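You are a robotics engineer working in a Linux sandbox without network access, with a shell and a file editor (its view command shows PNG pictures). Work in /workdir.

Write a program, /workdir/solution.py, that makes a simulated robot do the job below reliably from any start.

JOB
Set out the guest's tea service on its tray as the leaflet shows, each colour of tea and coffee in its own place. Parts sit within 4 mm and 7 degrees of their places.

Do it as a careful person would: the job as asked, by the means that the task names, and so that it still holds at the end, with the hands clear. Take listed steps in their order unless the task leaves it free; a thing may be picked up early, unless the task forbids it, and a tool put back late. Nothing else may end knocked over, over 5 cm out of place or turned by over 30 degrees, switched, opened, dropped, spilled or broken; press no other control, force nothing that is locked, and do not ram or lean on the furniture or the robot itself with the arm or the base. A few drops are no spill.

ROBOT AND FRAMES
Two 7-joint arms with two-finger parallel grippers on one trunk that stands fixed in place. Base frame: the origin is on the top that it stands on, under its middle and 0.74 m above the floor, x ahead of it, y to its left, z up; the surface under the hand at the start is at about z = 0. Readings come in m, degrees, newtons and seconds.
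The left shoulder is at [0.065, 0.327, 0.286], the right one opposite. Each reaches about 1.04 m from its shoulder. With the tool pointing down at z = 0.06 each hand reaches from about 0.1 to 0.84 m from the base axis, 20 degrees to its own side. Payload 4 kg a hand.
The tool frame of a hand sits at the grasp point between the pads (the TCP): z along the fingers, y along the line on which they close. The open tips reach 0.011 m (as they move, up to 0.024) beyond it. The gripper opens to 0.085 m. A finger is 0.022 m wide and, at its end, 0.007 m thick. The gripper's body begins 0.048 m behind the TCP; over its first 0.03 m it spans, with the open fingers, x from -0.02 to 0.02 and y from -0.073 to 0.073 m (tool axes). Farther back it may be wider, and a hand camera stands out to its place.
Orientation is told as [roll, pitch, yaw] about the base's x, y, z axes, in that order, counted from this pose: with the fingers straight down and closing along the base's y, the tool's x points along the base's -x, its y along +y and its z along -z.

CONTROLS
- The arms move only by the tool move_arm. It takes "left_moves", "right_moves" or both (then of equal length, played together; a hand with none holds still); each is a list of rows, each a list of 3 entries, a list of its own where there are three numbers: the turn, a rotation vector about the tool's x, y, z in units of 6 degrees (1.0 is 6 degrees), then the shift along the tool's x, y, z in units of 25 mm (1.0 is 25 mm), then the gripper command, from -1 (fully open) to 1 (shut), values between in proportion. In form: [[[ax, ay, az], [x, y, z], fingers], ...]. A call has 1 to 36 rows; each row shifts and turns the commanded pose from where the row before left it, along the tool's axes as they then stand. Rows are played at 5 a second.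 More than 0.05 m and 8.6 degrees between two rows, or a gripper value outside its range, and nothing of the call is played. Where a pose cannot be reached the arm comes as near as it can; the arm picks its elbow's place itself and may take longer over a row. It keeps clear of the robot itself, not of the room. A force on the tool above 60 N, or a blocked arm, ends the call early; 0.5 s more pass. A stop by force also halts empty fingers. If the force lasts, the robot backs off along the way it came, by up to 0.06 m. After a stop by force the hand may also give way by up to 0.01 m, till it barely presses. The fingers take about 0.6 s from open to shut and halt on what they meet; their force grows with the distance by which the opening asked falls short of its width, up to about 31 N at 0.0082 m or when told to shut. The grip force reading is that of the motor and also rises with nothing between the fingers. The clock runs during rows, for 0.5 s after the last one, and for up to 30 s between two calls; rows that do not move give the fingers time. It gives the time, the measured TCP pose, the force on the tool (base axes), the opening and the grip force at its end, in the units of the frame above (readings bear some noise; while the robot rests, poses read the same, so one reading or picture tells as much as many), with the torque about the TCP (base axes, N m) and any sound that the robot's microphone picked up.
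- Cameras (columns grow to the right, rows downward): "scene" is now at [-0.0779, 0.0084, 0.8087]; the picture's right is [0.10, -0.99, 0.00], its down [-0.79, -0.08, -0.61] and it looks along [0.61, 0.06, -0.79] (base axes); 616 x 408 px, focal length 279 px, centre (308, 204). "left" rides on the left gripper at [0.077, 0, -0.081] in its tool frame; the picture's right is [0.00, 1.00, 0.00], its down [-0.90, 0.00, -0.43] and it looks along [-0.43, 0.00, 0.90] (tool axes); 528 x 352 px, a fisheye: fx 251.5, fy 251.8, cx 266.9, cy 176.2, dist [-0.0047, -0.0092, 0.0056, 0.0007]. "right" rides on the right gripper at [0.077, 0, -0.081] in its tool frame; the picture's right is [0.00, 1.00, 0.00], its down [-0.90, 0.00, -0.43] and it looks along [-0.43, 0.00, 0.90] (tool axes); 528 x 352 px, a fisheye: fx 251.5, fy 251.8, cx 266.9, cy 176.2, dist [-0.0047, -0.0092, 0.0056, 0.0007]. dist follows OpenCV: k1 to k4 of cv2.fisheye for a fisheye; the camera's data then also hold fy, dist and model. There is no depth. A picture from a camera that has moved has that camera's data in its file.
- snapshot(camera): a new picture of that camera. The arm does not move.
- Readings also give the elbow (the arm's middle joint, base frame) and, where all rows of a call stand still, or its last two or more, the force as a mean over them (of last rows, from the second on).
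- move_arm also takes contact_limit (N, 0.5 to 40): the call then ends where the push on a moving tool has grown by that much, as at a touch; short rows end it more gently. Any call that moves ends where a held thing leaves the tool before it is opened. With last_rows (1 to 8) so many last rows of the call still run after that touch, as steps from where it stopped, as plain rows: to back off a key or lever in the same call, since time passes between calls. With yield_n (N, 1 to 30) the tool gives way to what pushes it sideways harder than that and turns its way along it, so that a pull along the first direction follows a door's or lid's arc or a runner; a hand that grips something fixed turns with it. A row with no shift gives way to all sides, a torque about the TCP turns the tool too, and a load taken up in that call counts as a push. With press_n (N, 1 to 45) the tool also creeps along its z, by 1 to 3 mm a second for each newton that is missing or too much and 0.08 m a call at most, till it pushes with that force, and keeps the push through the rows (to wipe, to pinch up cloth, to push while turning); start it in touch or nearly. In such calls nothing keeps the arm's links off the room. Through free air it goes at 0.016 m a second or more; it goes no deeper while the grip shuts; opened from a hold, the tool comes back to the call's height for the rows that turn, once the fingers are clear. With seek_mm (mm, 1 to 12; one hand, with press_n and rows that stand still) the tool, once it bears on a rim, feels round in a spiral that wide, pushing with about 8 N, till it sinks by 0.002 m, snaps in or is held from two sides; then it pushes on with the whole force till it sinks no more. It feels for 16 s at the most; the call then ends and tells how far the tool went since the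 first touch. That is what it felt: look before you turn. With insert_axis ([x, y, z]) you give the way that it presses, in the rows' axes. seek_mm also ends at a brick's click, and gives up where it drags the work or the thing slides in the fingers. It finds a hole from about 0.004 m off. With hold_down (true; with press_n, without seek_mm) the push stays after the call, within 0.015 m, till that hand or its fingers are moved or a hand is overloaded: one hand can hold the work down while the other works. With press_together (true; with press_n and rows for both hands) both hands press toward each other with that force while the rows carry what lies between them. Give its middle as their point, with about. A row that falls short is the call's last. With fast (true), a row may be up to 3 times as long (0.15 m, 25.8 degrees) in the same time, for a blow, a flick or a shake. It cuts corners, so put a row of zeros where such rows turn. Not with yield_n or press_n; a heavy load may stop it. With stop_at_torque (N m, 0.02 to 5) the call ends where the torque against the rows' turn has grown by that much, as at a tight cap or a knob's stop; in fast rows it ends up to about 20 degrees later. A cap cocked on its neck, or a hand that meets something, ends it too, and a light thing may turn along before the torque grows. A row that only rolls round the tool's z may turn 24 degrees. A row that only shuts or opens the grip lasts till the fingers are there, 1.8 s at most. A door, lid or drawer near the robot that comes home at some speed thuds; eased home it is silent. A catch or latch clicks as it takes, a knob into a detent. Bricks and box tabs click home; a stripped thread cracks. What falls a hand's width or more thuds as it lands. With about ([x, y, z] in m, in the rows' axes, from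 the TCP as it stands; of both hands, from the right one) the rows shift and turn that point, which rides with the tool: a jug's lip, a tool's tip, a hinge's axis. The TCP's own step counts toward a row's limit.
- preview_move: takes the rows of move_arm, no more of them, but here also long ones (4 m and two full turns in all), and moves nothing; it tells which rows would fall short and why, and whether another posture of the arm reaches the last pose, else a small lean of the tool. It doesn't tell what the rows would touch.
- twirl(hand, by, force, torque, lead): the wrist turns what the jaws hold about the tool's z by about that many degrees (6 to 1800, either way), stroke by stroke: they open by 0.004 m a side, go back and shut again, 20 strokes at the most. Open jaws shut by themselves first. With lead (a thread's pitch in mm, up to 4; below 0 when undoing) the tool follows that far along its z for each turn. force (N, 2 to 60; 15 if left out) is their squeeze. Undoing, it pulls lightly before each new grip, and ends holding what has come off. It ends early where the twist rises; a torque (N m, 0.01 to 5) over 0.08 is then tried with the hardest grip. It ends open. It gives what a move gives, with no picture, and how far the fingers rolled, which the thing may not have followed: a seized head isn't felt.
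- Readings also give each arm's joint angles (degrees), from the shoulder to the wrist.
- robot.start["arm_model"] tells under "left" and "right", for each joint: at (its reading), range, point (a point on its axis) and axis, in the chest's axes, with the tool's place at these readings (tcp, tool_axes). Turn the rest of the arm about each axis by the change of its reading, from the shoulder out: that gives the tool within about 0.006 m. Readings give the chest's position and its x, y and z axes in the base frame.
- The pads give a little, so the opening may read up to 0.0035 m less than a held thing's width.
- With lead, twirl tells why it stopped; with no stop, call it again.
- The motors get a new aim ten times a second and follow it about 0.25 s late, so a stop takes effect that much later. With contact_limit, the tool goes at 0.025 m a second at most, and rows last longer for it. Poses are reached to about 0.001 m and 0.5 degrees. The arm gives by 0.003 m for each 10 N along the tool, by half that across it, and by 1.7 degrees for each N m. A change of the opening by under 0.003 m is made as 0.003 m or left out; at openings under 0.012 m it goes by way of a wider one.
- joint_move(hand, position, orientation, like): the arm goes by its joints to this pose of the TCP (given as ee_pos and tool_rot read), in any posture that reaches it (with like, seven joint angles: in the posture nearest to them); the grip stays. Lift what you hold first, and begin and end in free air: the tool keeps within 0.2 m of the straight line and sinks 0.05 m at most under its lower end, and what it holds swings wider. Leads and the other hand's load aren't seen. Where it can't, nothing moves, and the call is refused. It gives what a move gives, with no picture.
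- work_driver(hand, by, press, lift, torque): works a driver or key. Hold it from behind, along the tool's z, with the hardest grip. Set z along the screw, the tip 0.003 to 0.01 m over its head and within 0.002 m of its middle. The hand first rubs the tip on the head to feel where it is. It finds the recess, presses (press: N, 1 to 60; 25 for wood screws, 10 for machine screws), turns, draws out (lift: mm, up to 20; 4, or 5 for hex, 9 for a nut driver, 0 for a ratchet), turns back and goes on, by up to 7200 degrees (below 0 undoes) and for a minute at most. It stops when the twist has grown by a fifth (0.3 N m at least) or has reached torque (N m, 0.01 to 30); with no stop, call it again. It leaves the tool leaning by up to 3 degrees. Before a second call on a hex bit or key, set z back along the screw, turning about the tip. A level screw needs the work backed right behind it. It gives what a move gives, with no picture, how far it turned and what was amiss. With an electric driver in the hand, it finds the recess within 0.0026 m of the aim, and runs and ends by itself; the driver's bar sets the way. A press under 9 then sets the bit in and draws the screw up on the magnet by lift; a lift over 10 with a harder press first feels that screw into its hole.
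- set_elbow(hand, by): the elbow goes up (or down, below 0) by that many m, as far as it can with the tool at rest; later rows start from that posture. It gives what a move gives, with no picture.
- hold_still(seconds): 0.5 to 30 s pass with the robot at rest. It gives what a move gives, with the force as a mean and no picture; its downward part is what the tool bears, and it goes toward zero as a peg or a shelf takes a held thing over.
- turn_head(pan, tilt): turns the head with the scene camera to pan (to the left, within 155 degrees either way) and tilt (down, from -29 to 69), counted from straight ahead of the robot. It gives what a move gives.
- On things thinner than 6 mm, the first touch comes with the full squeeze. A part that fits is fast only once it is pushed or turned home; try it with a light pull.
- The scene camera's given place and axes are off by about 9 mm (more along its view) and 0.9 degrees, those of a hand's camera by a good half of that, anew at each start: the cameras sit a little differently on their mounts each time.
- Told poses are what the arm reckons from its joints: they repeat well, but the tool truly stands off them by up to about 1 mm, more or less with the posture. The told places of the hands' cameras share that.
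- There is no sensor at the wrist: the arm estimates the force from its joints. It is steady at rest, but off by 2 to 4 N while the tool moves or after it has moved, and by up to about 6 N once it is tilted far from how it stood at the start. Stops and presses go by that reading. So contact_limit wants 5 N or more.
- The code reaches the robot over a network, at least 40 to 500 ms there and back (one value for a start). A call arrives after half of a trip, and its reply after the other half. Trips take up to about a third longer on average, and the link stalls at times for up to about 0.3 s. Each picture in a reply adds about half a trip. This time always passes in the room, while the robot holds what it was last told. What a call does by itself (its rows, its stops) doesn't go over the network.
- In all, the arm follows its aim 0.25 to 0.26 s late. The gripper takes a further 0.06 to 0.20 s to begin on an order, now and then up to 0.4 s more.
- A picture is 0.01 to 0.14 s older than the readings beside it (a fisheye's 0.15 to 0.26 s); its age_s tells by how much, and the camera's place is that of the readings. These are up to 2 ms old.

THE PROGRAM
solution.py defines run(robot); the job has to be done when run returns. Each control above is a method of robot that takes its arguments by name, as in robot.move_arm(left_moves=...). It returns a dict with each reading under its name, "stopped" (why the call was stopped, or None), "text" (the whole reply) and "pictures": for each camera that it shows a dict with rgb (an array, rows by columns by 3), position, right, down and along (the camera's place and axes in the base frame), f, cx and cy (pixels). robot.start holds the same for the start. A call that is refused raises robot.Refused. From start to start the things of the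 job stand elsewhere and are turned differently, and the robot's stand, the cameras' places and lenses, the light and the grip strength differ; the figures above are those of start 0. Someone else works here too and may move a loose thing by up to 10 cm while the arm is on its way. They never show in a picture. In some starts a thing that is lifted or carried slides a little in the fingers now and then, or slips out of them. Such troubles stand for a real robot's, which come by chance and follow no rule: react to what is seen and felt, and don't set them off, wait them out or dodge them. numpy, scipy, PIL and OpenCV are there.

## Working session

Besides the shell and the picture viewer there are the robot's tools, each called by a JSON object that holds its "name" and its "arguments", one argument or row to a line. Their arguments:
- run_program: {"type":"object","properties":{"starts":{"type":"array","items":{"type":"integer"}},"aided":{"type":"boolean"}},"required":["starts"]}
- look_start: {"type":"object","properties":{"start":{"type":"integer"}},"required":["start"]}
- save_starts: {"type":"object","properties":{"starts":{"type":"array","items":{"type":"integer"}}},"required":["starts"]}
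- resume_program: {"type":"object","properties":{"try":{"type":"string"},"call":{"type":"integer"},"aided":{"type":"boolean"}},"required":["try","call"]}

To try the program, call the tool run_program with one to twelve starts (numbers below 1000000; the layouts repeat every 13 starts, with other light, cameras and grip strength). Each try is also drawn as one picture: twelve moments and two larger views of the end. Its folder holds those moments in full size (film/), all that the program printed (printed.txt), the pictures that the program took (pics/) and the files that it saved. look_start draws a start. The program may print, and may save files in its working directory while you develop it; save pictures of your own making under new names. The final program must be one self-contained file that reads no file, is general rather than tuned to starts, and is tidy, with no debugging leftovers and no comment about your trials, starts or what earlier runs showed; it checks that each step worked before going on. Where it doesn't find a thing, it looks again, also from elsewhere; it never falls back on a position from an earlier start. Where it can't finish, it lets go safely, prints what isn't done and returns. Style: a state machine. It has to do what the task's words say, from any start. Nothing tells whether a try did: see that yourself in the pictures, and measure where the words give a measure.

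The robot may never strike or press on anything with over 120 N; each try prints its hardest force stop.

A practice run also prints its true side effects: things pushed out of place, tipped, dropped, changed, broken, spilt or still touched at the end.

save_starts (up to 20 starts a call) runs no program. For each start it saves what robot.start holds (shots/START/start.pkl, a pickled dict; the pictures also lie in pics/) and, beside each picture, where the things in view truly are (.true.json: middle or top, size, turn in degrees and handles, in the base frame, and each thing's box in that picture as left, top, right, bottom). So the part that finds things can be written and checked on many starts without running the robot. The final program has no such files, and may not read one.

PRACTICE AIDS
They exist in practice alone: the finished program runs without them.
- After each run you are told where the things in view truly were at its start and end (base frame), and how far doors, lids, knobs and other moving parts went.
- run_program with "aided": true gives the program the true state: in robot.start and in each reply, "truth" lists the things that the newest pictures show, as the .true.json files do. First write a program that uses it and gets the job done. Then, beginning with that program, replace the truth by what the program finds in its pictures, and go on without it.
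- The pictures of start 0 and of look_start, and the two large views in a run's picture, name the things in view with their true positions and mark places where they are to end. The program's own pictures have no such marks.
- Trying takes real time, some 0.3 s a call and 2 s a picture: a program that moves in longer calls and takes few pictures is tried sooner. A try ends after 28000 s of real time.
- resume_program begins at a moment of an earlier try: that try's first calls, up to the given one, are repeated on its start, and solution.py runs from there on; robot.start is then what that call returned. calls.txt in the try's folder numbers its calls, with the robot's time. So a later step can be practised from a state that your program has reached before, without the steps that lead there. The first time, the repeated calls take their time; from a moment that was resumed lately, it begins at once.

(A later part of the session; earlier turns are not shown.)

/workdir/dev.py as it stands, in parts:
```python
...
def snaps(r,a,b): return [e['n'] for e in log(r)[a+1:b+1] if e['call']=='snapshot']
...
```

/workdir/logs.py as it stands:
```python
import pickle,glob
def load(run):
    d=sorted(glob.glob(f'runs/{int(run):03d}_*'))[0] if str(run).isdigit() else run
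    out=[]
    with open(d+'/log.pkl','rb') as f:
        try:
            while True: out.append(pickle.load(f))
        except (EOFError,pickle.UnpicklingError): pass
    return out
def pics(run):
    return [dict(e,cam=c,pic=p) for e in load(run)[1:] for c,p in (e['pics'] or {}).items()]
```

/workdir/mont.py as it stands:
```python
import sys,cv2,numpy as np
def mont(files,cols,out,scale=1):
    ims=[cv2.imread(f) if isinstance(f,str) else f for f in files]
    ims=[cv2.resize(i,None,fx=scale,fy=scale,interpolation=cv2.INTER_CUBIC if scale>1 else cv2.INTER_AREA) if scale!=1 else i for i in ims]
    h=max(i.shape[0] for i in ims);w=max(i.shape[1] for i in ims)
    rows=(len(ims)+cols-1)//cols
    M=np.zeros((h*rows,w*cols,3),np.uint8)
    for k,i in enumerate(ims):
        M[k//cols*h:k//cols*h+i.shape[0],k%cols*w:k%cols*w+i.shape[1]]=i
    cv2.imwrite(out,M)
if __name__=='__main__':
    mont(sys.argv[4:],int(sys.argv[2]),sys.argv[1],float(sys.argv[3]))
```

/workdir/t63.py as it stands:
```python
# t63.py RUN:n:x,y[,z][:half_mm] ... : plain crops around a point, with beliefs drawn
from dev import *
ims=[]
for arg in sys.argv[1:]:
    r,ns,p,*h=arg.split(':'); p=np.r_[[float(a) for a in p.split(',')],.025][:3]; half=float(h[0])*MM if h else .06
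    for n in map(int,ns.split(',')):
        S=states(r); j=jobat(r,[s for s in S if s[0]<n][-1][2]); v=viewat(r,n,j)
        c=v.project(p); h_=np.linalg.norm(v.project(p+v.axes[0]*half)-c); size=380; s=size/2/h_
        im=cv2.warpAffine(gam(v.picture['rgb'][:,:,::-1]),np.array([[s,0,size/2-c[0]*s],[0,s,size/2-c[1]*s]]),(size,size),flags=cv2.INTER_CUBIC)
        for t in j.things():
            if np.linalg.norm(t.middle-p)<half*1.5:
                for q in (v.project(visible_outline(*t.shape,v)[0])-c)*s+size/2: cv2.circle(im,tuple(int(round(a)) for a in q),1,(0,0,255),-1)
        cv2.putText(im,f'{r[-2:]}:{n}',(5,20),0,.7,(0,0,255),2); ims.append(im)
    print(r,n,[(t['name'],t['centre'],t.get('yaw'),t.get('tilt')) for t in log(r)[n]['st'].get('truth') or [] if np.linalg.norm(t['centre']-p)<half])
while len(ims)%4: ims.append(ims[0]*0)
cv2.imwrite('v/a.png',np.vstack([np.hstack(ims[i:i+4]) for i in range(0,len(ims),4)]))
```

{"name": "run_program", "arguments": {
  "starts": [52,53,54,56,57,58,60,61],
  "aided": true
}}

```text
start 52: the program ran to its end; ended at 1256 s after 489 calls; force stops 0; side effects: none; picture: runs/032_start52/film.png
truly, at the start (base frame, m): tea tray middle [0.53, 0.065, 0.017], turned 90.0 degrees; saucer middle [0.449, -0.299, 0.019], turned 93.0 degrees; coffee cup middle [0.694, -0.305, 0.037], turned -148.0 degrees; small water bottle middle [0.419, -0.179, 0.075], turned 93.0 degrees; saucer middle [0.575, -0.292, 0.019], turned 93.0 degrees; coffee cup middle [0.671, -0.188, 0.037], turned 93.0 degrees; small water bottle middle [0.518, -0.172, 0.075], turned 151.0 degrees; welcome card middle [0.584, -0.174, 0.052], turned 93.0 degrees; lower divider middle [0.42, 0.323, 0.025], turned 90.0 degrees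; upper divider middle [0.48, 0.323, 0.029], turned 90.0 degrees; breakfast tea carton middle [0.548, 0.363, 0.034], turned 90.0 degrees; mint tea carton middle [0.464, 0.461, 0.034], turned -153.0 degrees; camomile tea carton middle [0.548, 0.291, 0.034], turned 90.0 degrees; berry tea carton middle [0.548, 0.435, 0.034], turned 90.0 degrees; coffee capsule middle [0.699, 0.491, 0.014], turned -117.0 degrees; coffee capsule middle [0.613, 0.363, 0.023], turned 90.0 degrees
truly, at the end (base frame, m): tea tray middle [0.53, 0.065, 0.017], turned 90.0 degrees; saucer middle [0.596, -0.042, 0.017], turned 137.0 degrees; coffee cup middle [0.597, -0.034, 0.044], turned 90.0 degrees; small water bottle middle [0.456, 0.002, 0.073], turned 108.0 degrees; saucer middle [0.596, 0.067, 0.017], turned 137.0 degrees; coffee cup middle [0.597, 0.077, 0.044], turned 90.0 degrees; small water bottle middle [0.455, -0.064, 0.073], turned 151.0 degrees; welcome card middle [0.449, 0.075, 0.05], turned 90.0 degrees; lower divider middle [0.42, 0.323, 0.025], turned 90.0 degrees; upper divider middle [0.48, 0.323, 0.029], turned 90.0 degrees; breakfast tea carton middle [0.548, 0.363, 0.034], turned 90.0 degrees; mint tea carton middle [0.464, 0.461, 0.034], turned -153.0 degrees; camomile tea carton middle [0.548, 0.291, 0.034], turned 90.0 degrees; berry tea carton middle [0.548, 0.435, 0.034], turned 90.0 degrees; coffee capsule middle [0.699, 0.491, 0.014], turned -117.0 degrees; coffee capsule middle [0.613, 0.363, 0.023], turned 90.0 degrees
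carry: let go at [ 0.577 -0.27   0.065]
carry: the right hand fell short: stopped in row 24 (right hand): the held thing left the tool; the commanded pose is now the measured one
EVENT saucer 114-192 ok
carry: let go at [ 0.596 -0.043  0.082]
EVENT saucer 206-240 ok
carry: let go at [ 0.596 -0.043  0.033]
EVENT saucer 241-275 ok
carry: let go at [ 0.593 -0.047  0.033]
EVENT saucer 276-319 ok
carry: let go at [ 0.597 -0.161  0.045]
EVENT cup 353-395 ok
carry: let go at [ 0.597 -0.043  0.045]
EVENT cup 407-480 ok
real s 1440 cpu 203 calls 489 clock 1256.0

start 53: the program ran to its end; ended at 1275 s after 506 calls; force stops 0; side effects: none; picture: runs/032_start53/film.png
truly, at the start (base frame, m): tea tray middle [0.53, 0.365, 0.017], turned 90.0 degrees; saucer middle [0.448, 0.015, 0.019], turned 90.0 degrees; coffee cup middle [0.679, -0.079, 0.026], turned -30.0 degrees; small water bottle middle [0.245, 0.102, 0.066], turned -69.0 degrees; saucer middle [0.574, 0.015, 0.019], turned 90.0 degrees; coffee cup middle [0.723, 0.21, 0.028], turned 77.0 degrees; small water bottle middle [0.51, 0.137, 0.075], turned 90.0 degrees; welcome card middle [0.59, 0.132, 0.052], turned 90.0 degrees; lower divider middle [0.42, 0.623, 0.025], turned 90.0 degrees; upper divider middle [0.48, 0.623, 0.029], turned 90.0 degrees; breakfast tea carton middle [0.548, 0.663, 0.034], turned 90.0 degrees; mint tea carton middle [0.485, 0.711, 0.034], turned 117.0 degrees; camomile tea carton middle [0.551, 0.598, 0.034], turned 120.0 degrees; berry tea carton middle [0.467, 0.769, 0.034], turned -88.0 degrees; coffee capsule middle [0.712, 0.53, 0.014], turned -158.0 degrees; coffee capsule middle [0.613, 0.663, 0.023], turned 90.0 degrees
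truly, at the end (base frame, m): tea tray middle [0.53, 0.365, 0.017], turned 90.0 degrees; saucer middle [0.598, 0.257, 0.017], turned 77.0 degrees; coffee cup middle [0.679, -0.079, 0.026], turned -30.0 degrees; small water bottle middle [0.455, 0.238, 0.073], turned -24.0 degrees; saucer middle [0.596, 0.368, 0.017], turned 121.0 degrees; coffee cup middle [0.718, 0.311, 0.023], turned 88.0 degrees; small water bottle middle [0.456, 0.302, 0.073], turned 105.0 degrees; welcome card middle [0.45, 0.375, 0.05], turned 90.0 degrees; lower divider middle [0.42, 0.623, 0.025], turned 90.0 degrees; upper divider middle [0.48, 0.623, 0.029], turned 90.0 degrees; breakfast tea carton middle [0.548, 0.663, 0.034], turned 90.0 degrees; mint tea carton middle [0.485, 0.711, 0.034], turned 117.0 degrees; camomile tea carton middle [0.551, 0.598, 0.034], turned 120.0 degrees; berry tea carton middle [0.467, 0.769, 0.034], turned -88.0 degrees; coffee capsule middle [0.712, 0.53, 0.014], turned -158.0 degrees; coffee capsule middle [0.613, 0.663, 0.023], turned 90.0 degrees
carry: let go at [0.576 0.065 0.041]
EVENT saucer 114-158 ok
carry: real slip
EVENT saucer 200-233 ok
carry: let go at [0.585 0.221 0.041]
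EVENT saucer 234-302 ok
carry: let go at [0.573 0.089 0.042]
EVENT saucer 303-347 ok
carry: let go at [0.628 0.326 0.052]
FAILED cup at 426
EVENT cup 359-426 FAILED
FAILED cup at 498
real s 1524 cpu 248 calls 506 clock 1275.1

start 54: the program ran to its end; ended at 1456 s after 531 calls; force stops 0; side effects: none; picture: runs/032_start54/film.png
truly, at the start (base frame, m): tea tray middle [0.53, 0.315, 0.017], turned 90.0 degrees; saucer middle [0.448, -0.035, 0.019], turned 90.0 degrees; coffee cup middle [0.676, -0.047, 0.037], turned 90.0 degrees; small water bottle middle [0.252, 0.015, 0.066], turned -56.0 degrees; saucer middle [0.574, -0.035, 0.019], turned 90.0 degrees; coffee cup middle [0.706, 0.16, 0.028], turned -83.0 degrees; small water bottle middle [0.496, 0.086, 0.075], turned -4.0 degrees; welcome card middle [0.59, 0.082, 0.052], turned 90.0 degrees; lower divider middle [0.42, 0.573, 0.025], turned 90.0 degrees; upper divider middle [0.48, 0.573, 0.029], turned 90.0 degrees; breakfast tea carton middle [0.519, 0.592, 0.034], turned 18.0 degrees; mint tea carton middle [0.477, 0.668, 0.034], turned -174.0 degrees; camomile tea carton middle [0.547, 0.523, 0.034], turned 100.0 degrees; berry tea carton middle [0.548, 0.685, 0.034], turned 90.0 degrees; coffee capsule middle [0.712, 0.736, 0.019], turned -109.0 degrees; coffee capsule middle [0.613, 0.613, 0.023], turned 90.0 degrees
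truly, at the end (base frame, m): tea tray middle [0.53, 0.315, 0.017], turned 90.0 degrees; saucer middle [0.596, 0.206, 0.017], turned 131.0 degrees; coffee cup middle [0.597, 0.326, 0.044], turned 90.0 degrees; small water bottle middle [0.456, 0.187, 0.073], turned -11.0 degrees; saucer middle [0.597, 0.317, 0.017], turned 138.0 degrees; coffee cup middle [0.725, 0.331, 0.028], turned -102.0 degrees; small water bottle middle [0.456, 0.253, 0.073], turned 12.0 degrees; welcome card middle [0.448, 0.325, 0.05], turned -90.0 degrees; lower divider middle [0.42, 0.573, 0.025], turned 90.0 degrees; upper divider middle [0.48, 0.573, 0.029], turned 90.0 degrees; breakfast tea carton middle [0.519, 0.592, 0.034], turned 18.0 degrees; mint tea carton middle [0.477, 0.668, 0.034], turned -174.0 degrees; camomile tea carton middle [0.547, 0.523, 0.034], turned 100.0 degrees; berry tea carton middle [0.548, 0.685, 0.034], turned 90.0 degrees; coffee capsule middle [0.712, 0.736, 0.019], turned -109.0 degrees; coffee capsule middle [0.613, 0.613, 0.023], turned 90.0 degrees
carry: the left hand fell short: stopped in row 6 (left hand): the held thing left the tool; the commanded pose is now the measured one
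carry: let go at [0.593 0.267 0.042]
EVENT saucer 182-260 ok
carry: let go at [0.585 0.189 0.042]
EVENT saucer 274-308 ok
carry: let go at [0.593 0.201 0.033]
EVENT saucer 309-343 ok
carry: let go at [0.596 0.207 0.04 ]
EVENT saucer 344-388 ok
carry: let go at [0.624 0.279 0.052]
FAILED cup at 523
EVENT cup 400-523 FAILED
real s 1897 cpu 496 calls 530 clock 1456.2

start 56: the program ran to its end; ended at 1103 s after 423 calls; force stops 0; side effects: none; picture: runs/032_start56/film.png
truly, at the start (base frame, m): tea tray middle [0.53, 0.315, 0.017], turned 90.0 degrees; saucer middle [0.448, -0.035, 0.019], turned 90.0 degrees; coffee cup middle [0.711, -0.049, 0.037], turned -40.0 degrees; small water bottle middle [0.245, 0.027, 0.066], turned 96.0 degrees; saucer middle [0.574, -0.035, 0.019], turned 90.0 degrees; coffee cup middle [0.676, 0.063, 0.037], turned 90.0 degrees; small water bottle middle [0.51, 0.087, 0.075], turned 90.0 degrees; welcome card middle [0.59, 0.082, 0.052], turned 90.0 degrees; lower divider middle [0.42, 0.573, 0.025], turned 90.0 degrees; upper divider middle [0.48, 0.573, 0.029], turned 90.0 degrees; breakfast tea carton middle [0.548, 0.613, 0.034], turned 90.0 degrees; mint tea carton middle [0.477, 0.667, 0.034], turned -66.0 degrees; camomile tea carton middle [0.548, 0.541, 0.034], turned 90.0 degrees; berry tea carton middle [0.548, 0.685, 0.034], turned 90.0 degrees; coffee capsule middle [0.632, 0.736, 0.019], turned -176.0 degrees; coffee capsule middle [0.613, 0.613, 0.023], turned 90.0 degrees
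truly, at the end (base frame, m): tea tray middle [0.53, 0.315, 0.017], turned 90.0 degrees; saucer middle [0.596, 0.317, 0.017], turned 134.0 degrees; coffee cup middle [0.595, 0.326, 0.044], turned 91.0 degrees; small water bottle middle [0.456, 0.187, 0.073], turned 141.0 degrees; saucer middle [0.596, 0.208, 0.017], turned 95.0 degrees; coffee cup middle [0.596, 0.216, 0.044], turned 88.0 degrees; small water bottle middle [0.456, 0.254, 0.073], turned 105.0 degrees; welcome card middle [0.448, 0.325, 0.05], turned 90.0 degrees; lower divider middle [0.42, 0.573, 0.025], turned 90.0 degrees; upper divider middle [0.48, 0.573, 0.029], turned 90.0 degrees; breakfast tea carton middle [0.548, 0.613, 0.034], turned 90.0 degrees; mint tea carton middle [0.477, 0.667, 0.034], turned -66.0 degrees; camomile tea carton middle [0.548, 0.541, 0.034], turned 90.0 degrees; berry tea carton middle [0.548, 0.685, 0.034], turned 90.0 degrees; coffee capsule middle [0.632, 0.736, 0.019], turned -176.0 degrees; coffee capsule middle [0.613, 0.613, 0.023], turned 90.0 degrees
carry: let go at [0.596 0.317 0.057]
EVENT saucer 113-195 ok
carry: let go at [0.596 0.207 0.032]
EVENT saucer 209-222 ok
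carry: let go at [0.645 0.157 0.045]
EVENT cup 233-316 ok
carry: let go at [0.601 0.054 0.045]
EVENT cup 340-415 ok
real s 1327 cpu 192 calls 423 clock 1102.8

start 57: the program ran to its end; ended at 1190 s after 487 calls; force stops 0; side effects: none; picture: runs/032_start57/film.png
truly, at the start (base frame, m): tea tray middle [0.53, 0.315, 0.017], turned 90.0 degrees; saucer middle [0.448, -0.035, 0.019], turned 90.0 degrees; coffee cup middle [0.733, -0.041, 0.028], turned -81.0 degrees; small water bottle middle [0.425, 0.087, 0.075], turned 90.0 degrees; saucer middle [0.574, -0.035, 0.019], turned 90.0 degrees; coffee cup middle [0.676, 0.063, 0.037], turned 90.0 degrees; small water bottle middle [0.515, 0.098, 0.075], turned 137.0 degrees; welcome card middle [0.59, 0.082, 0.052], turned 90.0 degrees; lower divider middle [0.42, 0.573, 0.025], turned 90.0 degrees; upper divider middle [0.48, 0.573, 0.029], turned 90.0 degrees; breakfast tea carton middle [0.548, 0.613, 0.034], turned 90.0 degrees; mint tea carton middle [0.458, 0.708, 0.034], turned -141.0 degrees; camomile tea carton middle [0.548, 0.541, 0.034], turned 90.0 degrees; berry tea carton middle [0.524, 0.702, 0.034], turned 59.0 degrees; coffee capsule middle [0.711, 0.405, 0.014], turned 115.0 degrees; coffee capsule middle [0.613, 0.613, 0.023], turned 90.0 degrees
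truly, at the end (base frame, m): tea tray middle [0.53, 0.315, 0.017], turned 90.0 degrees; saucer middle [0.595, 0.205, 0.017], turned 126.0 degrees; coffee cup middle [0.596, 0.325, 0.044], turned 91.0 degrees; small water bottle middle [0.455, 0.186, 0.073], turned 105.0 degrees; saucer middle [0.595, 0.317, 0.017], turned 123.0 degrees; coffee cup middle [0.596, 0.214, 0.044], turned 91.0 degrees; small water bottle middle [0.455, 0.252, 0.073], turned 151.0 degrees; welcome card middle [0.449, 0.324, 0.05], turned 90.0 degrees; lower divider middle [0.42, 0.573, 0.025], turned 90.0 degrees; upper divider middle [0.48, 0.573, 0.029], turned 90.0 degrees; breakfast tea carton middle [0.548, 0.613, 0.034], turned 90.0 degrees; mint tea carton middle [0.458, 0.708, 0.034], turned -141.0 degrees; camomile tea carton middle [0.548, 0.541, 0.034], turned 90.0 degrees; berry tea carton middle [0.524, 0.702, 0.034], turned 59.0 degrees; coffee capsule middle [0.711, 0.405, 0.014], turned 115.0 degrees; coffee capsule middle [0.613, 0.613, 0.023], turned 90.0 degrees
carry: let go at [0.595 0.31  0.057]
EVENT saucer 113-157 ok
carry: let go at [0.531 0.104 0.041]
EVENT saucer 171-205 ok
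carry: let go at [0.562 0.148 0.082]
EVENT saucer 206-240 ok
carry: let go at [0.547 0.133 0.042]
EVENT saucer 241-288 ok
carry: let go at [0.631 0.2   0.045]
EVENT cup 300-414 ok
carry: let go at [0.512 0.039 0.045]
EVENT cup 437-479 ok
real s 1393 cpu 188 calls 487 clock 1190.3

start 58: the program ran to its end; ended at 1016 s after 408 calls; force stops 0; side effects: none; picture: runs/032_start58/film.png
truly, at the start (base frame, m): tea tray middle [0.53, 0.465, 0.017], turned 90.0 degrees; saucer middle [0.448, 0.115, 0.019], turned 90.0 degrees; coffee cup middle [0.728, 0.103, 0.028], turned 133.0 degrees; small water bottle middle [0.425, 0.237, 0.075], turned 90.0 degrees; saucer middle [0.574, 0.115, 0.019], turned 90.0 degrees; coffee cup middle [0.719, 0.355, 0.028], turned -72.0 degrees; small water bottle middle [0.541, 0.238, 0.075], turned -151.0 degrees; welcome card middle [0.59, 0.232, 0.052], turned 90.0 degrees; lower divider middle [0.42, 0.723, 0.025], turned 90.0 degrees; upper divider middle [0.48, 0.723, 0.029], turned 90.0 degrees; breakfast tea carton middle [0.539, 0.756, 0.034], turned -82.0 degrees; mint tea carton middle [0.456, 0.846, 0.034], turned -44.0 degrees; camomile tea carton middle [0.518, 0.688, 0.034], turned 99.0 degrees; berry tea carton middle [0.53, 0.855, 0.034], turned 7.0 degrees; coffee capsule middle [0.715, 0.547, 0.014], turned 56.0 degrees; coffee capsule middle [0.613, 0.763, 0.023], turned 90.0 degrees
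truly, at the end (base frame, m): tea tray middle [0.53, 0.465, 0.017], turned 90.0 degrees; saucer middle [0.596, 0.358, 0.017], turned 112.0 degrees; coffee cup middle [0.597, 0.365, 0.044], turned 89.0 degrees; small water bottle middle [0.456, 0.404, 0.073], turned 120.0 degrees; saucer middle [0.596, 0.467, 0.017], turned 113.0 degrees; coffee cup middle [0.597, 0.477, 0.044], turned 90.0 degrees; small water bottle middle [0.456, 0.337, 0.073], turned -136.0 degrees; welcome card middle [0.451, 0.475, 0.05], turned 90.0 degrees; lower divider middle [0.42, 0.723, 0.025], turned 90.0 degrees; upper divider middle [0.48, 0.723, 0.029], turned 90.0 degrees; breakfast tea carton middle [0.539, 0.756, 0.034], turned -82.0 degrees; mint tea carton middle [0.456, 0.846, 0.034], turned -44.0 degrees; camomile tea carton middle [0.518, 0.688, 0.034], turned 99.0 degrees; berry tea carton middle [0.53, 0.855, 0.034], turned 7.0 degrees; coffee capsule middle [0.715, 0.547, 0.014], turned 56.0 degrees; coffee capsule middle [0.613, 0.763, 0.023], turned 90.0 degrees
carry: let go at [0.587 0.326 0.041]
EVENT saucer 114-159 ok
carry: let go at [0.46  0.134 0.09 ]
EVENT saucer 173-206 ok
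carry: let go at [0.592 0.351 0.049]
EVENT saucer 207-241 ok
carry: let go at [0.597 0.357 0.025]
EVENT saucer 242-254 ok
carry: let go at [0.69  0.385 0.045]
EVENT cup 265-307 ok
carry: let go at [0.674 0.208 0.052]
EVENT cup 319-400 ok
real s 1169 cpu 155 calls 408 clock 1016.2

start 60: the program ran to its end; ended at 1217 s after 479 calls; force stops 0; side effects: none; picture: runs/032_start60/film.png
truly, at the start (base frame, m): tea tray middle [0.523, 0.452, 0.017], turned 90.0 degrees; saucer middle [0.453, 0.087, 0.019], turned 89.0 degrees; coffee cup middle [0.694, 0.069, 0.037], turned -113.0 degrees; small water bottle middle [0.409, 0.187, 0.075], turned 88.0 degrees; saucer middle [0.579, 0.086, 0.019], turned 89.0 degrees; coffee cup middle [0.705, 0.177, 0.037], turned 77.0 degrees; small water bottle middle [0.516, 0.208, 0.075], turned 89.0 degrees; welcome card middle [0.596, 0.202, 0.052], turned 89.0 degrees; lower divider middle [0.423, 0.708, 0.025], turned 90.0 degrees; upper divider middle [0.483, 0.708, 0.029], turned 90.0 degrees; breakfast tea carton middle [0.551, 0.748, 0.034], turned 90.0 degrees; mint tea carton middle [0.468, 0.82, 0.034], turned 90.0 degrees; camomile tea carton middle [0.527, 0.686, 0.034], turned 174.0 degrees; berry tea carton middle [0.558, 0.854, 0.034], turned -140.0 degrees; coffee capsule middle [0.726, 0.709, 0.019], turned -142.0 degrees; coffee capsule middle [0.616, 0.748, 0.023], turned 90.0 degrees
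truly, at the end (base frame, m): tea tray middle [0.523, 0.452, 0.017], turned 90.0 degrees; saucer middle [0.592, 0.344, 0.017], turned 123.0 degrees; coffee cup middle [0.59, 0.464, 0.044], turned 90.0 degrees; small water bottle middle [0.45, 0.322, 0.073], turned 103.0 degrees; saucer middle [0.59, 0.455, 0.017], turned 144.0 degrees; coffee cup middle [0.59, 0.353, 0.044], turned 91.0 degrees; small water bottle middle [0.45, 0.389, 0.073], turned 115.0 degrees; welcome card middle [0.444, 0.461, 0.05], turned 90.0 degrees; lower divider middle [0.423, 0.708, 0.025], turned 90.0 degrees; upper divider middle [0.483, 0.708, 0.029], turned 90.0 degrees; breakfast tea carton middle [0.551, 0.748, 0.034], turned 90.0 degrees; mint tea carton middle [0.468, 0.82, 0.034], turned 90.0 degrees; camomile tea carton middle [0.527, 0.686, 0.034], turned 174.0 degrees; berry tea carton middle [0.558, 0.854, 0.034], turned -140.0 degrees; coffee capsule middle [0.726, 0.709, 0.019], turned -142.0 degrees; coffee capsule middle [0.616, 0.748, 0.023], turned 90.0 degrees
carry: let go at [0.583 0.304 0.041]
EVENT saucer 113-158 ok
carry: let go at [0.5   0.174 0.074]
EVENT saucer 172-206 ok
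carry: let go at [0.565 0.301 0.041]
EVENT saucer 207-241 ok
carry: let go at [0.554 0.271 0.036]
EVENT saucer 242-287 ok
carry: let go at [0.679 0.229 0.045]
EVENT cup 299-373 ok
carry: let go at [0.62  0.245 0.046]
EVENT cup 397-471 ok
real s 1409 cpu 192 calls 479 clock 1217.2

start 61: the program ran to its end; ended at 1352 s after 494 calls; force stops 0; side effects: none; picture: runs/032_start61/film.png
truly, at the start (base frame, m): tea tray middle [0.53, 0.465, 0.017], turned 90.0 degrees; saucer middle [0.448, 0.115, 0.019], turned 90.0 degrees; coffee cup middle [0.721, 0.333, 0.028], turned 84.0 degrees; small water bottle middle [0.425, 0.237, 0.075], turned 90.0 degrees; saucer middle [0.574, 0.115, 0.019], turned 90.0 degrees; coffee cup middle [0.69, 0.083, 0.037], turned 77.0 degrees; small water bottle middle [0.492, 0.254, 0.075], turned 96.0 degrees; welcome card middle [0.59, 0.232, 0.052], turned 90.0 degrees; lower divider middle [0.42, 0.73, 0.025], turned 90.0 degrees; upper divider middle [0.48, 0.73, 0.029], turned 90.0 degrees; breakfast tea carton middle [0.548, 0.769, 0.034], turned 90.0 degrees; mint tea carton middle [0.466, 0.842, 0.034], turned 90.0 degrees; camomile tea carton middle [0.548, 0.697, 0.034], turned 90.0 degrees; berry tea carton middle [0.549, 0.841, 0.034], turned 90.0 degrees; coffee capsule middle [0.721, 0.788, 0.02], turned -140.0 degrees; coffee capsule middle [0.613, 0.769, 0.023], turned 90.0 degrees
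truly, at the end (base frame, m): tea tray middle [0.53, 0.465, 0.017], turned 90.0 degrees; saucer middle [0.597, 0.356, 0.017], turned 125.0 degrees; coffee cup middle [0.722, 0.411, 0.022], turned 92.0 degrees; small water bottle middle [0.456, 0.337, 0.073], turned 105.0 degrees; saucer middle [0.595, 0.467, 0.017], turned 117.0 degrees; coffee cup middle [0.596, 0.476, 0.044], turned 90.0 degrees; small water bottle middle [0.456, 0.403, 0.073], turned 111.0 degrees; welcome card middle [0.45, 0.475, 0.05], turned 90.0 degrees; lower divider middle [0.42, 0.73, 0.025], turned 90.0 degrees; upper divider middle [0.48, 0.73, 0.029], turned 90.0 degrees; breakfast tea carton middle [0.548, 0.769, 0.034], turned 90.0 degrees; mint tea carton middle [0.466, 0.842, 0.034], turned 90.0 degrees; camomile tea carton middle [0.548, 0.697, 0.034], turned 90.0 degrees; berry tea carton middle [0.549, 0.841, 0.034], turned 90.0 degrees; coffee capsule middle [0.721, 0.788, 0.02], turned -140.0 degrees; coffee capsule middle [0.613, 0.769, 0.023], turned 90.0 degrees
carry: let go at [0.587 0.328 0.042]
EVENT saucer 113-158 ok
carry: let go at [0.596 0.357 0.082]
EVENT saucer 172-275 ok
carry: let go at [0.543 0.218 0.058]
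EVENT saucer 276-310 ok
carry: let go at [0.515 0.183 0.042]
EVENT saucer 311-354 ok
carry: let go at [0.63  0.429 0.044]
FAILED cup at 487
EVENT cup 366-487 FAILED
real s 1581 cpu 258 calls 494 clock 1352.2
```

```bash
cd /workdir && for s in 53 54 61; do echo == $s; awk -F- '$1>=355' runs/032_start$s/trace.txt | grep -v "grasp -> CARRY\|aim -> SEAT\|seat -> RELEASE\|release -> VERIFY\|carry -> AIM\|approach -> GRASP"| cut -c1-150; done
```

```text
== 53
358-361 t780 cpu0 carry -> TROUBLE let go at [0.628 0.326 0.052] 
361-363 t784 cpu0 recover -> CHOOSE 
363-363 t784 cpu0 choose -> SEARCH 
363-371 t810 cpu23 search -> SURVEY ['cup']
371-409 t921 cpu49 survey -> CHOOSE []
409-409 t921 cpu0 choose -> STUDY 
409-420 t975 cpu5 study -> CHOOSE 
420-420 t975 cpu0 choose -> SEARCH 
420-426 t1005 cpu5 search -> SURVEY ['cup']
426-426 t1005 cpu0 survey -> FINISH ['cup']
426-426 t1005 cpu0 finish -> CHOOSE 
426-426 t1005 cpu0 choose -> STUDY 
426-438 t1034 cpu4 study -> CHOOSE 
438-438 t1034 cpu0 choose -> SEARCH 
438-444 t1062 cpu7 search -> SURVEY ['cup']
444-481 t1154 cpu33 survey -> CHOOSE []
481-481 t1154 cpu0 choose -> STUDY 
481-492 t1208 cpu6 study -> CHOOSE 
492-492 t1208 cpu0 choose -> SEARCH 
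492-498 t1239 cpu5 search -> SURVEY ['cup']
498-498 t1239 cpu0 survey -> FINISH ['cup']
498-498 t1239 cpu0 finish -> CHOOSE 
498-498 t1239 cpu0 choose -> INSPECT 
498-505 t1268 cpu4 inspect -> FINISH 
505-506 t1275 cpu0 finish -> DONE 
== 54
356-356 t911 cpu1 choose -> STUDY 
356-366 t950 cpu15 study -> CHOOSE 
366-366 t950 cpu1 choose -> APPROACH saucer left cost 1.4 at [0.579 0.181 0.025] tilt 0 lean 0,0 
387-388 t1007 cpu0 verify -> CHOOSE 
388-388 t1007 cpu0 choose -> CHOOSE 
388-388 t1007 cpu5 choose -> APPROACH cup left cost 1.2 at [0.707 0.159 0.028] tilt 0 lean 0,0 
399-402 t1035 cpu0 carry -> TROUBLE let go at [0.624 0.279 0.052] 
402-404 t1038 cpu0 recover -> CHOOSE 
404-404 t1038 cpu0 choose -> SEARCH 
404-412 t1062 cpu40 search -> SURVEY ['cup']
412-451 t1184 cpu60 survey -> CHOOSE ['cup']
451-451 t1184 cpu0 choose -> STUDY 
451-462 t1236 cpu23 study -> CHOOSE 
462-462 t1236 cpu0 choose -> APPROACH cup left cost 2.2 at [ 0.676 -0.047  0.037] tilt 0 lean 10,10 
483-484 t1303 cpu2 verify -> CHOOSE 
484-484 t1303 cpu0 choose -> CHOOSE 
484-484 t1303 cpu0 choose -> SURVEY 
484-523 t1398 cpu54 survey -> CHOOSE ['cup']
523-523 t1398 cpu0 choose -> SURVEY 
523-523 t1398 cpu0 survey -> FINISH ['cup']
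523-523 t1398 cpu0 finish -> CHOOSE 
523-523 t1398 cpu0 choose -> INSPECT 
523-529 t1449 cpu4 inspect -> FINISH 
529-530 t1456 cpu0 finish -> DONE 
== 61
365-368 t914 cpu0 carry -> TROUBLE let go at [0.63  0.429 0.044] 
368-370 t917 cpu0 recover -> CHOOSE 
370-370 t917 cpu0 choose -> SEARCH 
370-378 t945 cpu34 search -> SURVEY ['cup']
378-416 t1072 cpu45 survey -> CHOOSE ['cup']
416-416 t1072 cpu0 choose -> STUDY 
416-426 t1124 cpu23 study -> CHOOSE 
426-426 t1124 cpu0 choose -> APPROACH cup left cost 1.3 at [0.69  0.083 0.037] tilt 0 lean 0,0 
446-447 t1187 cpu2 verify -> CHOOSE 
447-447 t1187 cpu0 choose -> CHOOSE 
447-447 t1187 cpu0 choose -> SURVEY 
447-487 t1292 cpu36 survey -> CHOOSE ['cup']
487-487 t1292 cpu0 choose -> SURVEY 
487-487 t1292 cpu0 survey -> FINISH ['cup']
487-487 t1292 cpu0 finish -> CHOOSE 
487-487 t1292 cpu0 choose -> INSPECT 
487-493 t1345 cpu4 inspect -> FINISH 
493-494 t1352 cpu0 finish -> DONE 
```

```bash
cd /workdir && cat src/g_planning.py; cat t67.py
```

```text
# --------------------------------------------------------------------------- planning

ROOMY = 6 * MM
LIFT = 0.07


def inside_box(points, low, high):
    return points[((points > low) & (points < high)).all(axis=1)]


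class Obstacles:
    """What a hand and its load have to keep clear of: known shapes, and points on other things.

    setbacks are poses of the tool at which a move has failed."""

    def __init__(self, shapes, clutter=None, setbacks=()):
        self.shapes, self.clutter, self.setbacks = shapes, clutter, setbacks
        self.skins = [pose(solid.skin) for solid, pose in shapes]
        self.boxes = [(skin.min(axis=0), skin.max(axis=0)) for skin in self.skins]

    def gaps(self, solid, pose, enough):
        """The distances from the solid to the table and to each shape, up to enough."""
        points, inverse = pose(solid.skin), pose.inverse
        low, high = points.min(axis=0) - enough, points.max(axis=0) + enough
        gaps = np.full(len(self.shapes), enough)
        for i, ((other, place), skin, (least, most)) in enumerate(zip(self.shapes, self.skins, self.boxes)):
            if (low < most).all() and (high > least).all():
                mine, theirs = inside_box(points, least - enough, most + enough), inside_box(skin, low, high)
                gaps[i] = min(other.distance(place.inverse(mine)).min(initial=enough),
                              solid.distance(inverse(theirs)).min(initial=enough))
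        return np.r_[min(points[:, 2].min(), enough), gaps]

    def crowding(self, solid, pose):
        """How much of the clutter is in the solid's way."""
        near = self.clutter[np.linalg.norm(self.clutter - pose(solid.middle), axis=1) < solid.reach]
        return np.clip(1 - solid.distance(pose.inverse(near)) / ROOMY, 0, 2).sum()

    def clear(self, solid, pose, margin):
        return self.gaps(solid, pose, margin).min() >= margin


@lru_cache(maxsize=None)
def grips(kind):
    """The ways to hold the part: each a cost, a hold, and the tool's pose in the part's frame."""
    own, found = Obstacles([(kind.solid, Pose(EZ))]), []
    for hold in kind.holds:
        for spot, depth, side, yaw, pitch in itertools.product(hold.spots, hold.depths, hold.sides, hold.yaws, hold.pitches):
            R = about(EX, 90 * hold.endwise) @ pointing(180 + yaw, pitch)
            grip = Pose((np.array(spot) + R @ [side, 0, depth - tip_reach(hold.width)]) * MM, R)
            if hold.feel or all(own.clear(hand(hold.width + gap, hold.width), grip.shifted(EZ), 2.5 * MM) for gap in (8, 16)):
                cost = 1.5 * kind.holds.index(hold) + 0.35 * hold.depths.index(depth) + 0.1 * hold.spots.index(spot)
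                found.append((cost + (yaw / 160) ** 2 * (not hold.endwise), hold, grip))
    return found


def lean_cost(R):
    """What speaks against each set of tool axes: its lean, and the slope of the line on which the jaws close."""
    rises = np.degrees(np.arcsin(R[..., 2, :].clip(-1, 1)))
    lean, slope = 90 + rises[..., 2], np.abs(rises[..., 1])
    return np.where((lean < 70) & (slope < 40), (lean / 25) ** 2 + (slope / 14) ** 2, np.inf)


def links_clear(arm, joints, obstacles):
    """Whether the arm's links keep well off everything, the other arm included, at these joint angles."""
    links = arm.chain.links(joints)
    return (clearance(links, obstacles.shapes, 0.07) >= 0.07
            and np.linalg.norm(links[:, None] - arm.parked_partner, axis=2).min() > 0.2)


def reach_cost(arm, tool, obstacles):
    """What speaks against the arm's posture at a pose of the tool, and the angle of its last joint there."""
    posture = arm.chain.posture(tool)
    if (posture is None or arm.chain.posture(tool.shifted(EZ * LIFT), margin=2) is None
            or not links_clear(arm, posture, obstacles)):
        return np.inf, 0.0
    stretched, straight_wrist = max(0, 35 - posture[3]) / 15, max(0, 15 - abs(posture[5])) / 10
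    failures = sum(tool.apart(other, [CAMERA]) < 0.025 for other in obstacles.setbacks)
    return stretched ** 2 + straight_wrist ** 2 + (posture[6] / 220) ** 4 + 1.5 * failures, posture[6]


@dataclass
class Stance:
    """One end of a move: the part's pose, the opening (mm) of the jaws around it and the angle of the last joint."""

    cost: float
    part: Pose
    opening: float
    wrist: float


def stances_at(arm, poses, grip, hold, obstacles, gaps, drops=(0,)):
    """The ways in which the arm can have the part at each of the poses; gaps maps a finger's gap to its cost."""
    found = []
    for pose in poses:
        cost = float(lean_cost(pose.R @ grip.R))
        if cost < np.inf:
            reach, wrist = reach_cost(arm, pose @ grip, obstacles)
            cost += reach
        options = []
        for drop, (gap, extra) in itertools.product(drops, gaps.items()):
            extra += 0.12 * drop
            if cost == np.inf or options and min(option.cost for option in options) <= cost + extra:
                continue
            part, opening = pose.shifted(EZ * drop * MM), max(hold.width + 2 * gap, 13)
            jaws = hand(opening, hold.width)
            room = np.minimum(*(obstacles.gaps(solid, part @ grip, ROOMY) for solid in (jaws, hand(max(hold.width, 13)))))
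            if room.min() > -1 * MM and (abs(pose.R[2] @ grip.R[:, 1]) < 0.1 or all(
                    obstacles.clear(jaws, way_out(part @ grip, (part @ grip).p[2] + rise), 2 * MM) for rise in (0.02, 0.04))):
                extra += 4 * ((1 - room / ROOMY) ** 3).sum() + 8 * max(0.0, 0.5 - room.min() / MM)
                extra += 2 * np.log1p(obstacles.crowding(jaws, part @ grip))
                options.append(Stance(cost + extra, part, opening, wrist))
        found += sorted(options, key=lambda option: option.cost)[:1]
    return found


PICK_GAPS = {7: 0.0, 5: 0.2, 3: 0.8, 2: 1.6}
RELEASE_GAPS = {5: 0.0, 3: 0.1, 1.7: 0.4}


@dataclass
class Plan:
    """How an arm brings a part to a place, or to a free spot if place is None.

    grip is the tool's pose in the part's frame, goal the part's pose when it is let go; openings are in mm."""

    cost: float
    arm: Arm
    thing: Thing
    hold: Hold
    grip: Pose
    goal: Pose
    taking: float
    leaving: float
    place: Place = None

    @property
    def entry(self):
        """Over how long a way down the part is guided at its goal."""
        return (self.place.entry if self.place else 20 if self.thing.kind.thin else 12) * MM

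    @property
    def leeway(self):
        return (self.place.leeway if self.place else 6) * MM

    @property
    def drop(self):
        return self.goal.p[2] - self.place.at[2] * MM if self.place else 0.0


def plan_move(thing, goals, place, arms, obstacles, limit=np.inf):
    """The cheapest way to bring the part to one of the goals, or None; arms maps each arm to the cost of using it."""
    if not goals:
        return None
    kind, best = thing.kind, None
    starts = [thing.pose @ turned for turned in kind.turns]
    axes = np.array([grip.R for _, _, grip in grips(kind)])
    leans = sum(np.min([lean_cost(pose.R @ axes) for pose in poses], axis=0) for poses in (starts, goals))
    bounds = [(rank + lean + extra, rank + extra, arm, hold, grip)
              for (rank, hold, grip), lean in zip(grips(kind), leans) for arm, extra in arms.items()]
    for bound, cost, arm, hold, grip in sorted(bounds, key=lambda entry: entry[0]):
        if bound >= limit:
            break
        picks = stances_at(arm, starts, grip, hold, obstacles, PICK_GAPS)
        puts = picks and stances_at(arm, goals, grip, hold, obstacles, RELEASE_GAPS, place.drops if place else (0,))
        for pick, put in itertools.product(picks, puts):
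            total = cost + pick.cost + put.cost + abs(pick.wrist - put.wrist) / 300
            if total < (best.cost if best else limit):
                turned = thing.pose.inverse @ pick.part
                best = Plan(total, arm, thing, hold, turned @ grip, put.part @ turned.inverse,
                            pick.opening, put.opening, place)
                limit = min(limit, 0.8 * total - 0.2)
    return best


def plan_put(plan, held, goals, place, obstacles):
    """The plan changed to the cheapest of the goals for a part that is already in the hand, or None."""
    arm, drops = plan.arm, place.drops if place else (0,)
    puts = stances_at(arm, goals, held.inverse, plan.hold, obstacles, RELEASE_GAPS, drops)
    put = min(puts, key=lambda stance: stance.cost + abs(stance.wrist - arm.joints[6]) / 100, default=None)
    return put and replace(plan, goal=put.part, leaving=put.opening, place=place)


def free_spots(thing, table, shapes, count=3):
    """Level spots near the part that have the most room around them."""
    taken = table.under([(TRAY, table.tray), *table.holders.values(), *shapes], 0) | table.behind_leaflet | ~table.top
    taken[table.index(np.vstack([table.clutter, circle(200, 0, CELL)[0]]))] = True
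    room = ndimage.distance_transform_edt(~taken).ravel() * CELL
    inside, size = table.inside_mat(table.cells), min(thing.kind.solid.reach, 0.05)
    score = np.minimum(room, 0.1) - 0.08 * np.linalg.norm(table.cells - thing.middle, axis=1)
    score[(room < size + 0.012) | (np.abs(inside) < size)] = -np.inf
    spots = []
    while len(spots) < count and score.max() > -np.inf:
        best = score.argmax()
        spots.append(table.cells[best] + EZ * MAT * (inside[best] > 0))
        score[np.linalg.norm(table.cells - spots[-1], axis=1) < 0.06] = -np.inf
    return spots


def standing_on(spots, kind):
    return resting(kind, spots, [about(EZ, yaw) for yaw in range(0, 360, 30)])


def lying_on(spots, kind):
    return resting(kind, spots, [about(EZ, yaw) @ about(EY, tilt) @ about(EZ, roll)
                                 for yaw in range(0, 360, 45) for tilt in kind.lying[:1] for roll in kind.rolls])


def on_end(kind, tray):
    """Poses of a divider that stands on one end in the card's slot, where the jaws can get at its faces."""
    return resting(kind, [tray(np.array([*CARD_SLOT, 7.5]) * MM)],
                   [tray.R @ about(EZ, yaw) @ about(EY, tilt) for yaw in (90, 270) for tilt in (90, -90)])


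def way_out(tool, height):
    """The tool's pose drawn up to a height, square to the line on which the jaws close."""
    up = EZ - tool.R[:, 1] * tool.R[2, 1]
    return tool.shifted(up * (height - tool.p[2]) / up[2])


def hover_route(arm, tool, obstacles):
    """Poses on either side of a grasp and then above it, as low as the open hand passes over everything."""
    behind = tool.shifted(-tool.R[:, 2] * 0.045)
    sides = [behind.shifted(tool.R[:, 1] * [1, 1, 0] * side) for side in (-0.04, 0.04)]
    for height in np.arange(tool.p[2] + 0.045, 0.3, 0.01):
        route = [arm.raised(pose, height) for pose in (*sides, way_out(tool, height))]
        passed = [Pose(point, tool.R) for a, b in zip(route, route[1:]) for point in np.linspace(a.p, b.p, 7)]
        if all(obstacles.clear(hand(85), pose, 0.015) and not obstacles.crowding(hand(85), pose) for pose in passed):
            return route
    raise Trouble("there is no room for the hand over the part")


def roomiest(tool, obstacles, loads):
    """The tool's pose shifted a little sideways, away from what its loads brush against."""
    def crowded(shift):
        gaps = np.concatenate([obstacles.gaps(solid, tool.shifted(shift) @ held, 8 * MM) for solid, held in loads])
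        return (8 * MM - gaps).sum() + 0.2 * np.linalg.norm(shift)

    return tool.shifted(min(grid(8 * MM, 8 * MM, 4 * MM), key=crowded))


def carrying_route(arm, goal, obstacles, loads):
    """Poses up, across and down to goal, as low as clears everything; loads are solids with their poses in the tool."""
    start = arm.aimed
    for height in np.arange(min(start.p[2], goal.p[2]), 0.5, 0.008):
        up, over = arm.raised(start, height), arm.raised(goal, height)
        across = [up, *arm.line(up, over, arm.joints, 0.015)[0]]
        if all(obstacles.clear(solid, pose @ held, 0.016) and not obstacles.crowding(solid, pose.shifted(-0.05 * EZ) @ held)
               for solid, held in loads for pose in across):
            return [start.at_height(min(up.p[2], start.p[2] + LIFT)), up, over,
                    goal.at_height(min(over.p[2], goal.p[2] + LIFT)), goal]
    raise Trouble("there is no free way")


def viewpoint(arm, target, distance, side):
    """A pose from which the hand camera looks at target, the hand turned by about side from the line of the arm."""
    azimuth = heading(target - arm.chain.shoulder)
    choices = sorted((abs(tilt - 12) / 15 + abs(wrap(yaw - side)) / 40, tilt, yaw)
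                     for tilt in (12, 0, 25, -15, -30) for yaw in range(0, 360, 15))
    for _, tilt, yaw in choices:
        R = pointing(azimuth + yaw, 25.5 - tilt)
        pose = Pose(target - R @ (CAMERA + distance * GAZE), R)
        pose = pose.at_height(max(pose.p[2], 0.33 if pose.p[0] < 0.42 else 0.2))
        if arm.chain.posture(pose, margin=8) is not None:
            return pose
    return None
from dev import *
def prep(arg):
    r,name,n=arg.split(':'); a,b,f,l=[s for s in spans(r,name) if s[0]==int(n)][0]
    j=jobat(r,f); V=[viewat(r,n,j) for n in snaps(r,a,b)]; j.look_at=lambda *a:V; j.use=lambda a:None
    getattr(j,name)()
    if name=='search': j.subject=j.loose[-1]; j.study()
    return j,j.subject
def why(j,t,goals):
    ob=j.obstacles(but=t); starts=[t.pose@T for T in t.kind.turns]
    print(t.kind.name,t.middle,t.pose.R[:,2],t.pose.R[:,1])
    for c,h,g in grips(t.kind):
        lp=min(lean_cost(s.R@g.R) for s in starts); lg=min(lean_cost(s.R@g.R) for s in goals)
        if lp+lg<np.inf:
            for a in j.arms[1:]:
                print(h.width,(g.p/MM).round(),g.R[:,2].round(2),g.R[:,0].round(2),'lean',round(lp,1),round(lg,1),'picks',[round(s.cost,1) for s in stances_at(a,starts,g,h,ob,PICK_GAPS)][:3],'puts',[round(s.cost,1) for s in stances_at(a,goals,g,h,ob,RELEASE_GAPS)][:3],
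                  'reach',[round(reach_cost(a,s@g,ob)[0],1) for s in (starts+goals) if lean_cost(s.R@g.R)<99][:5])
if __name__=='__main__':
    j,t=prep('026_start53:search:81'); why(j,t,on_end(UPPER,j.tray))
    j,t=prep('026_start56:study:460'); sp=j.spots(t); print(sp); print([(c[1][0].p,round(c[3],1)) for c in j.layovers(t,sp,0)]); why(j,t,lying_on(sp[:1],t.kind))
```

```bash
cd /workdir && python3 - <<'E'
from dev import *
for r,a,b in(('032_start53',363,371),('032_start54',404,412),('032_start61',370,378),('032_start53',409,420)): print(r,snaps(r,a,b))
E
python3 t63.py 032_start53:367,369,371,414:0.718,0.311,0.025:90 032_start54:408,410,412,412:0.725,0.331,0.025:90 032_start61:374,376,378,378:0.722,0.411,0.025:90
```

```text
032_start53 [367, 369, 371]
032_start54 [408, 410, 412]
032_start61 [374, 376, 378]
032_start53 [412, 414, 416, 418, 420]
032_start53 414 [('coffee cup', [0.718, 0.311, 0.023], 88.0, 61)]
032_start54 412 [('coffee cup', [0.725, 0.331, 0.028], -102.0, 180)]
032_start61 378 [('coffee cup', [0.722, 0.411, 0.022], 92.0, 86)]
```

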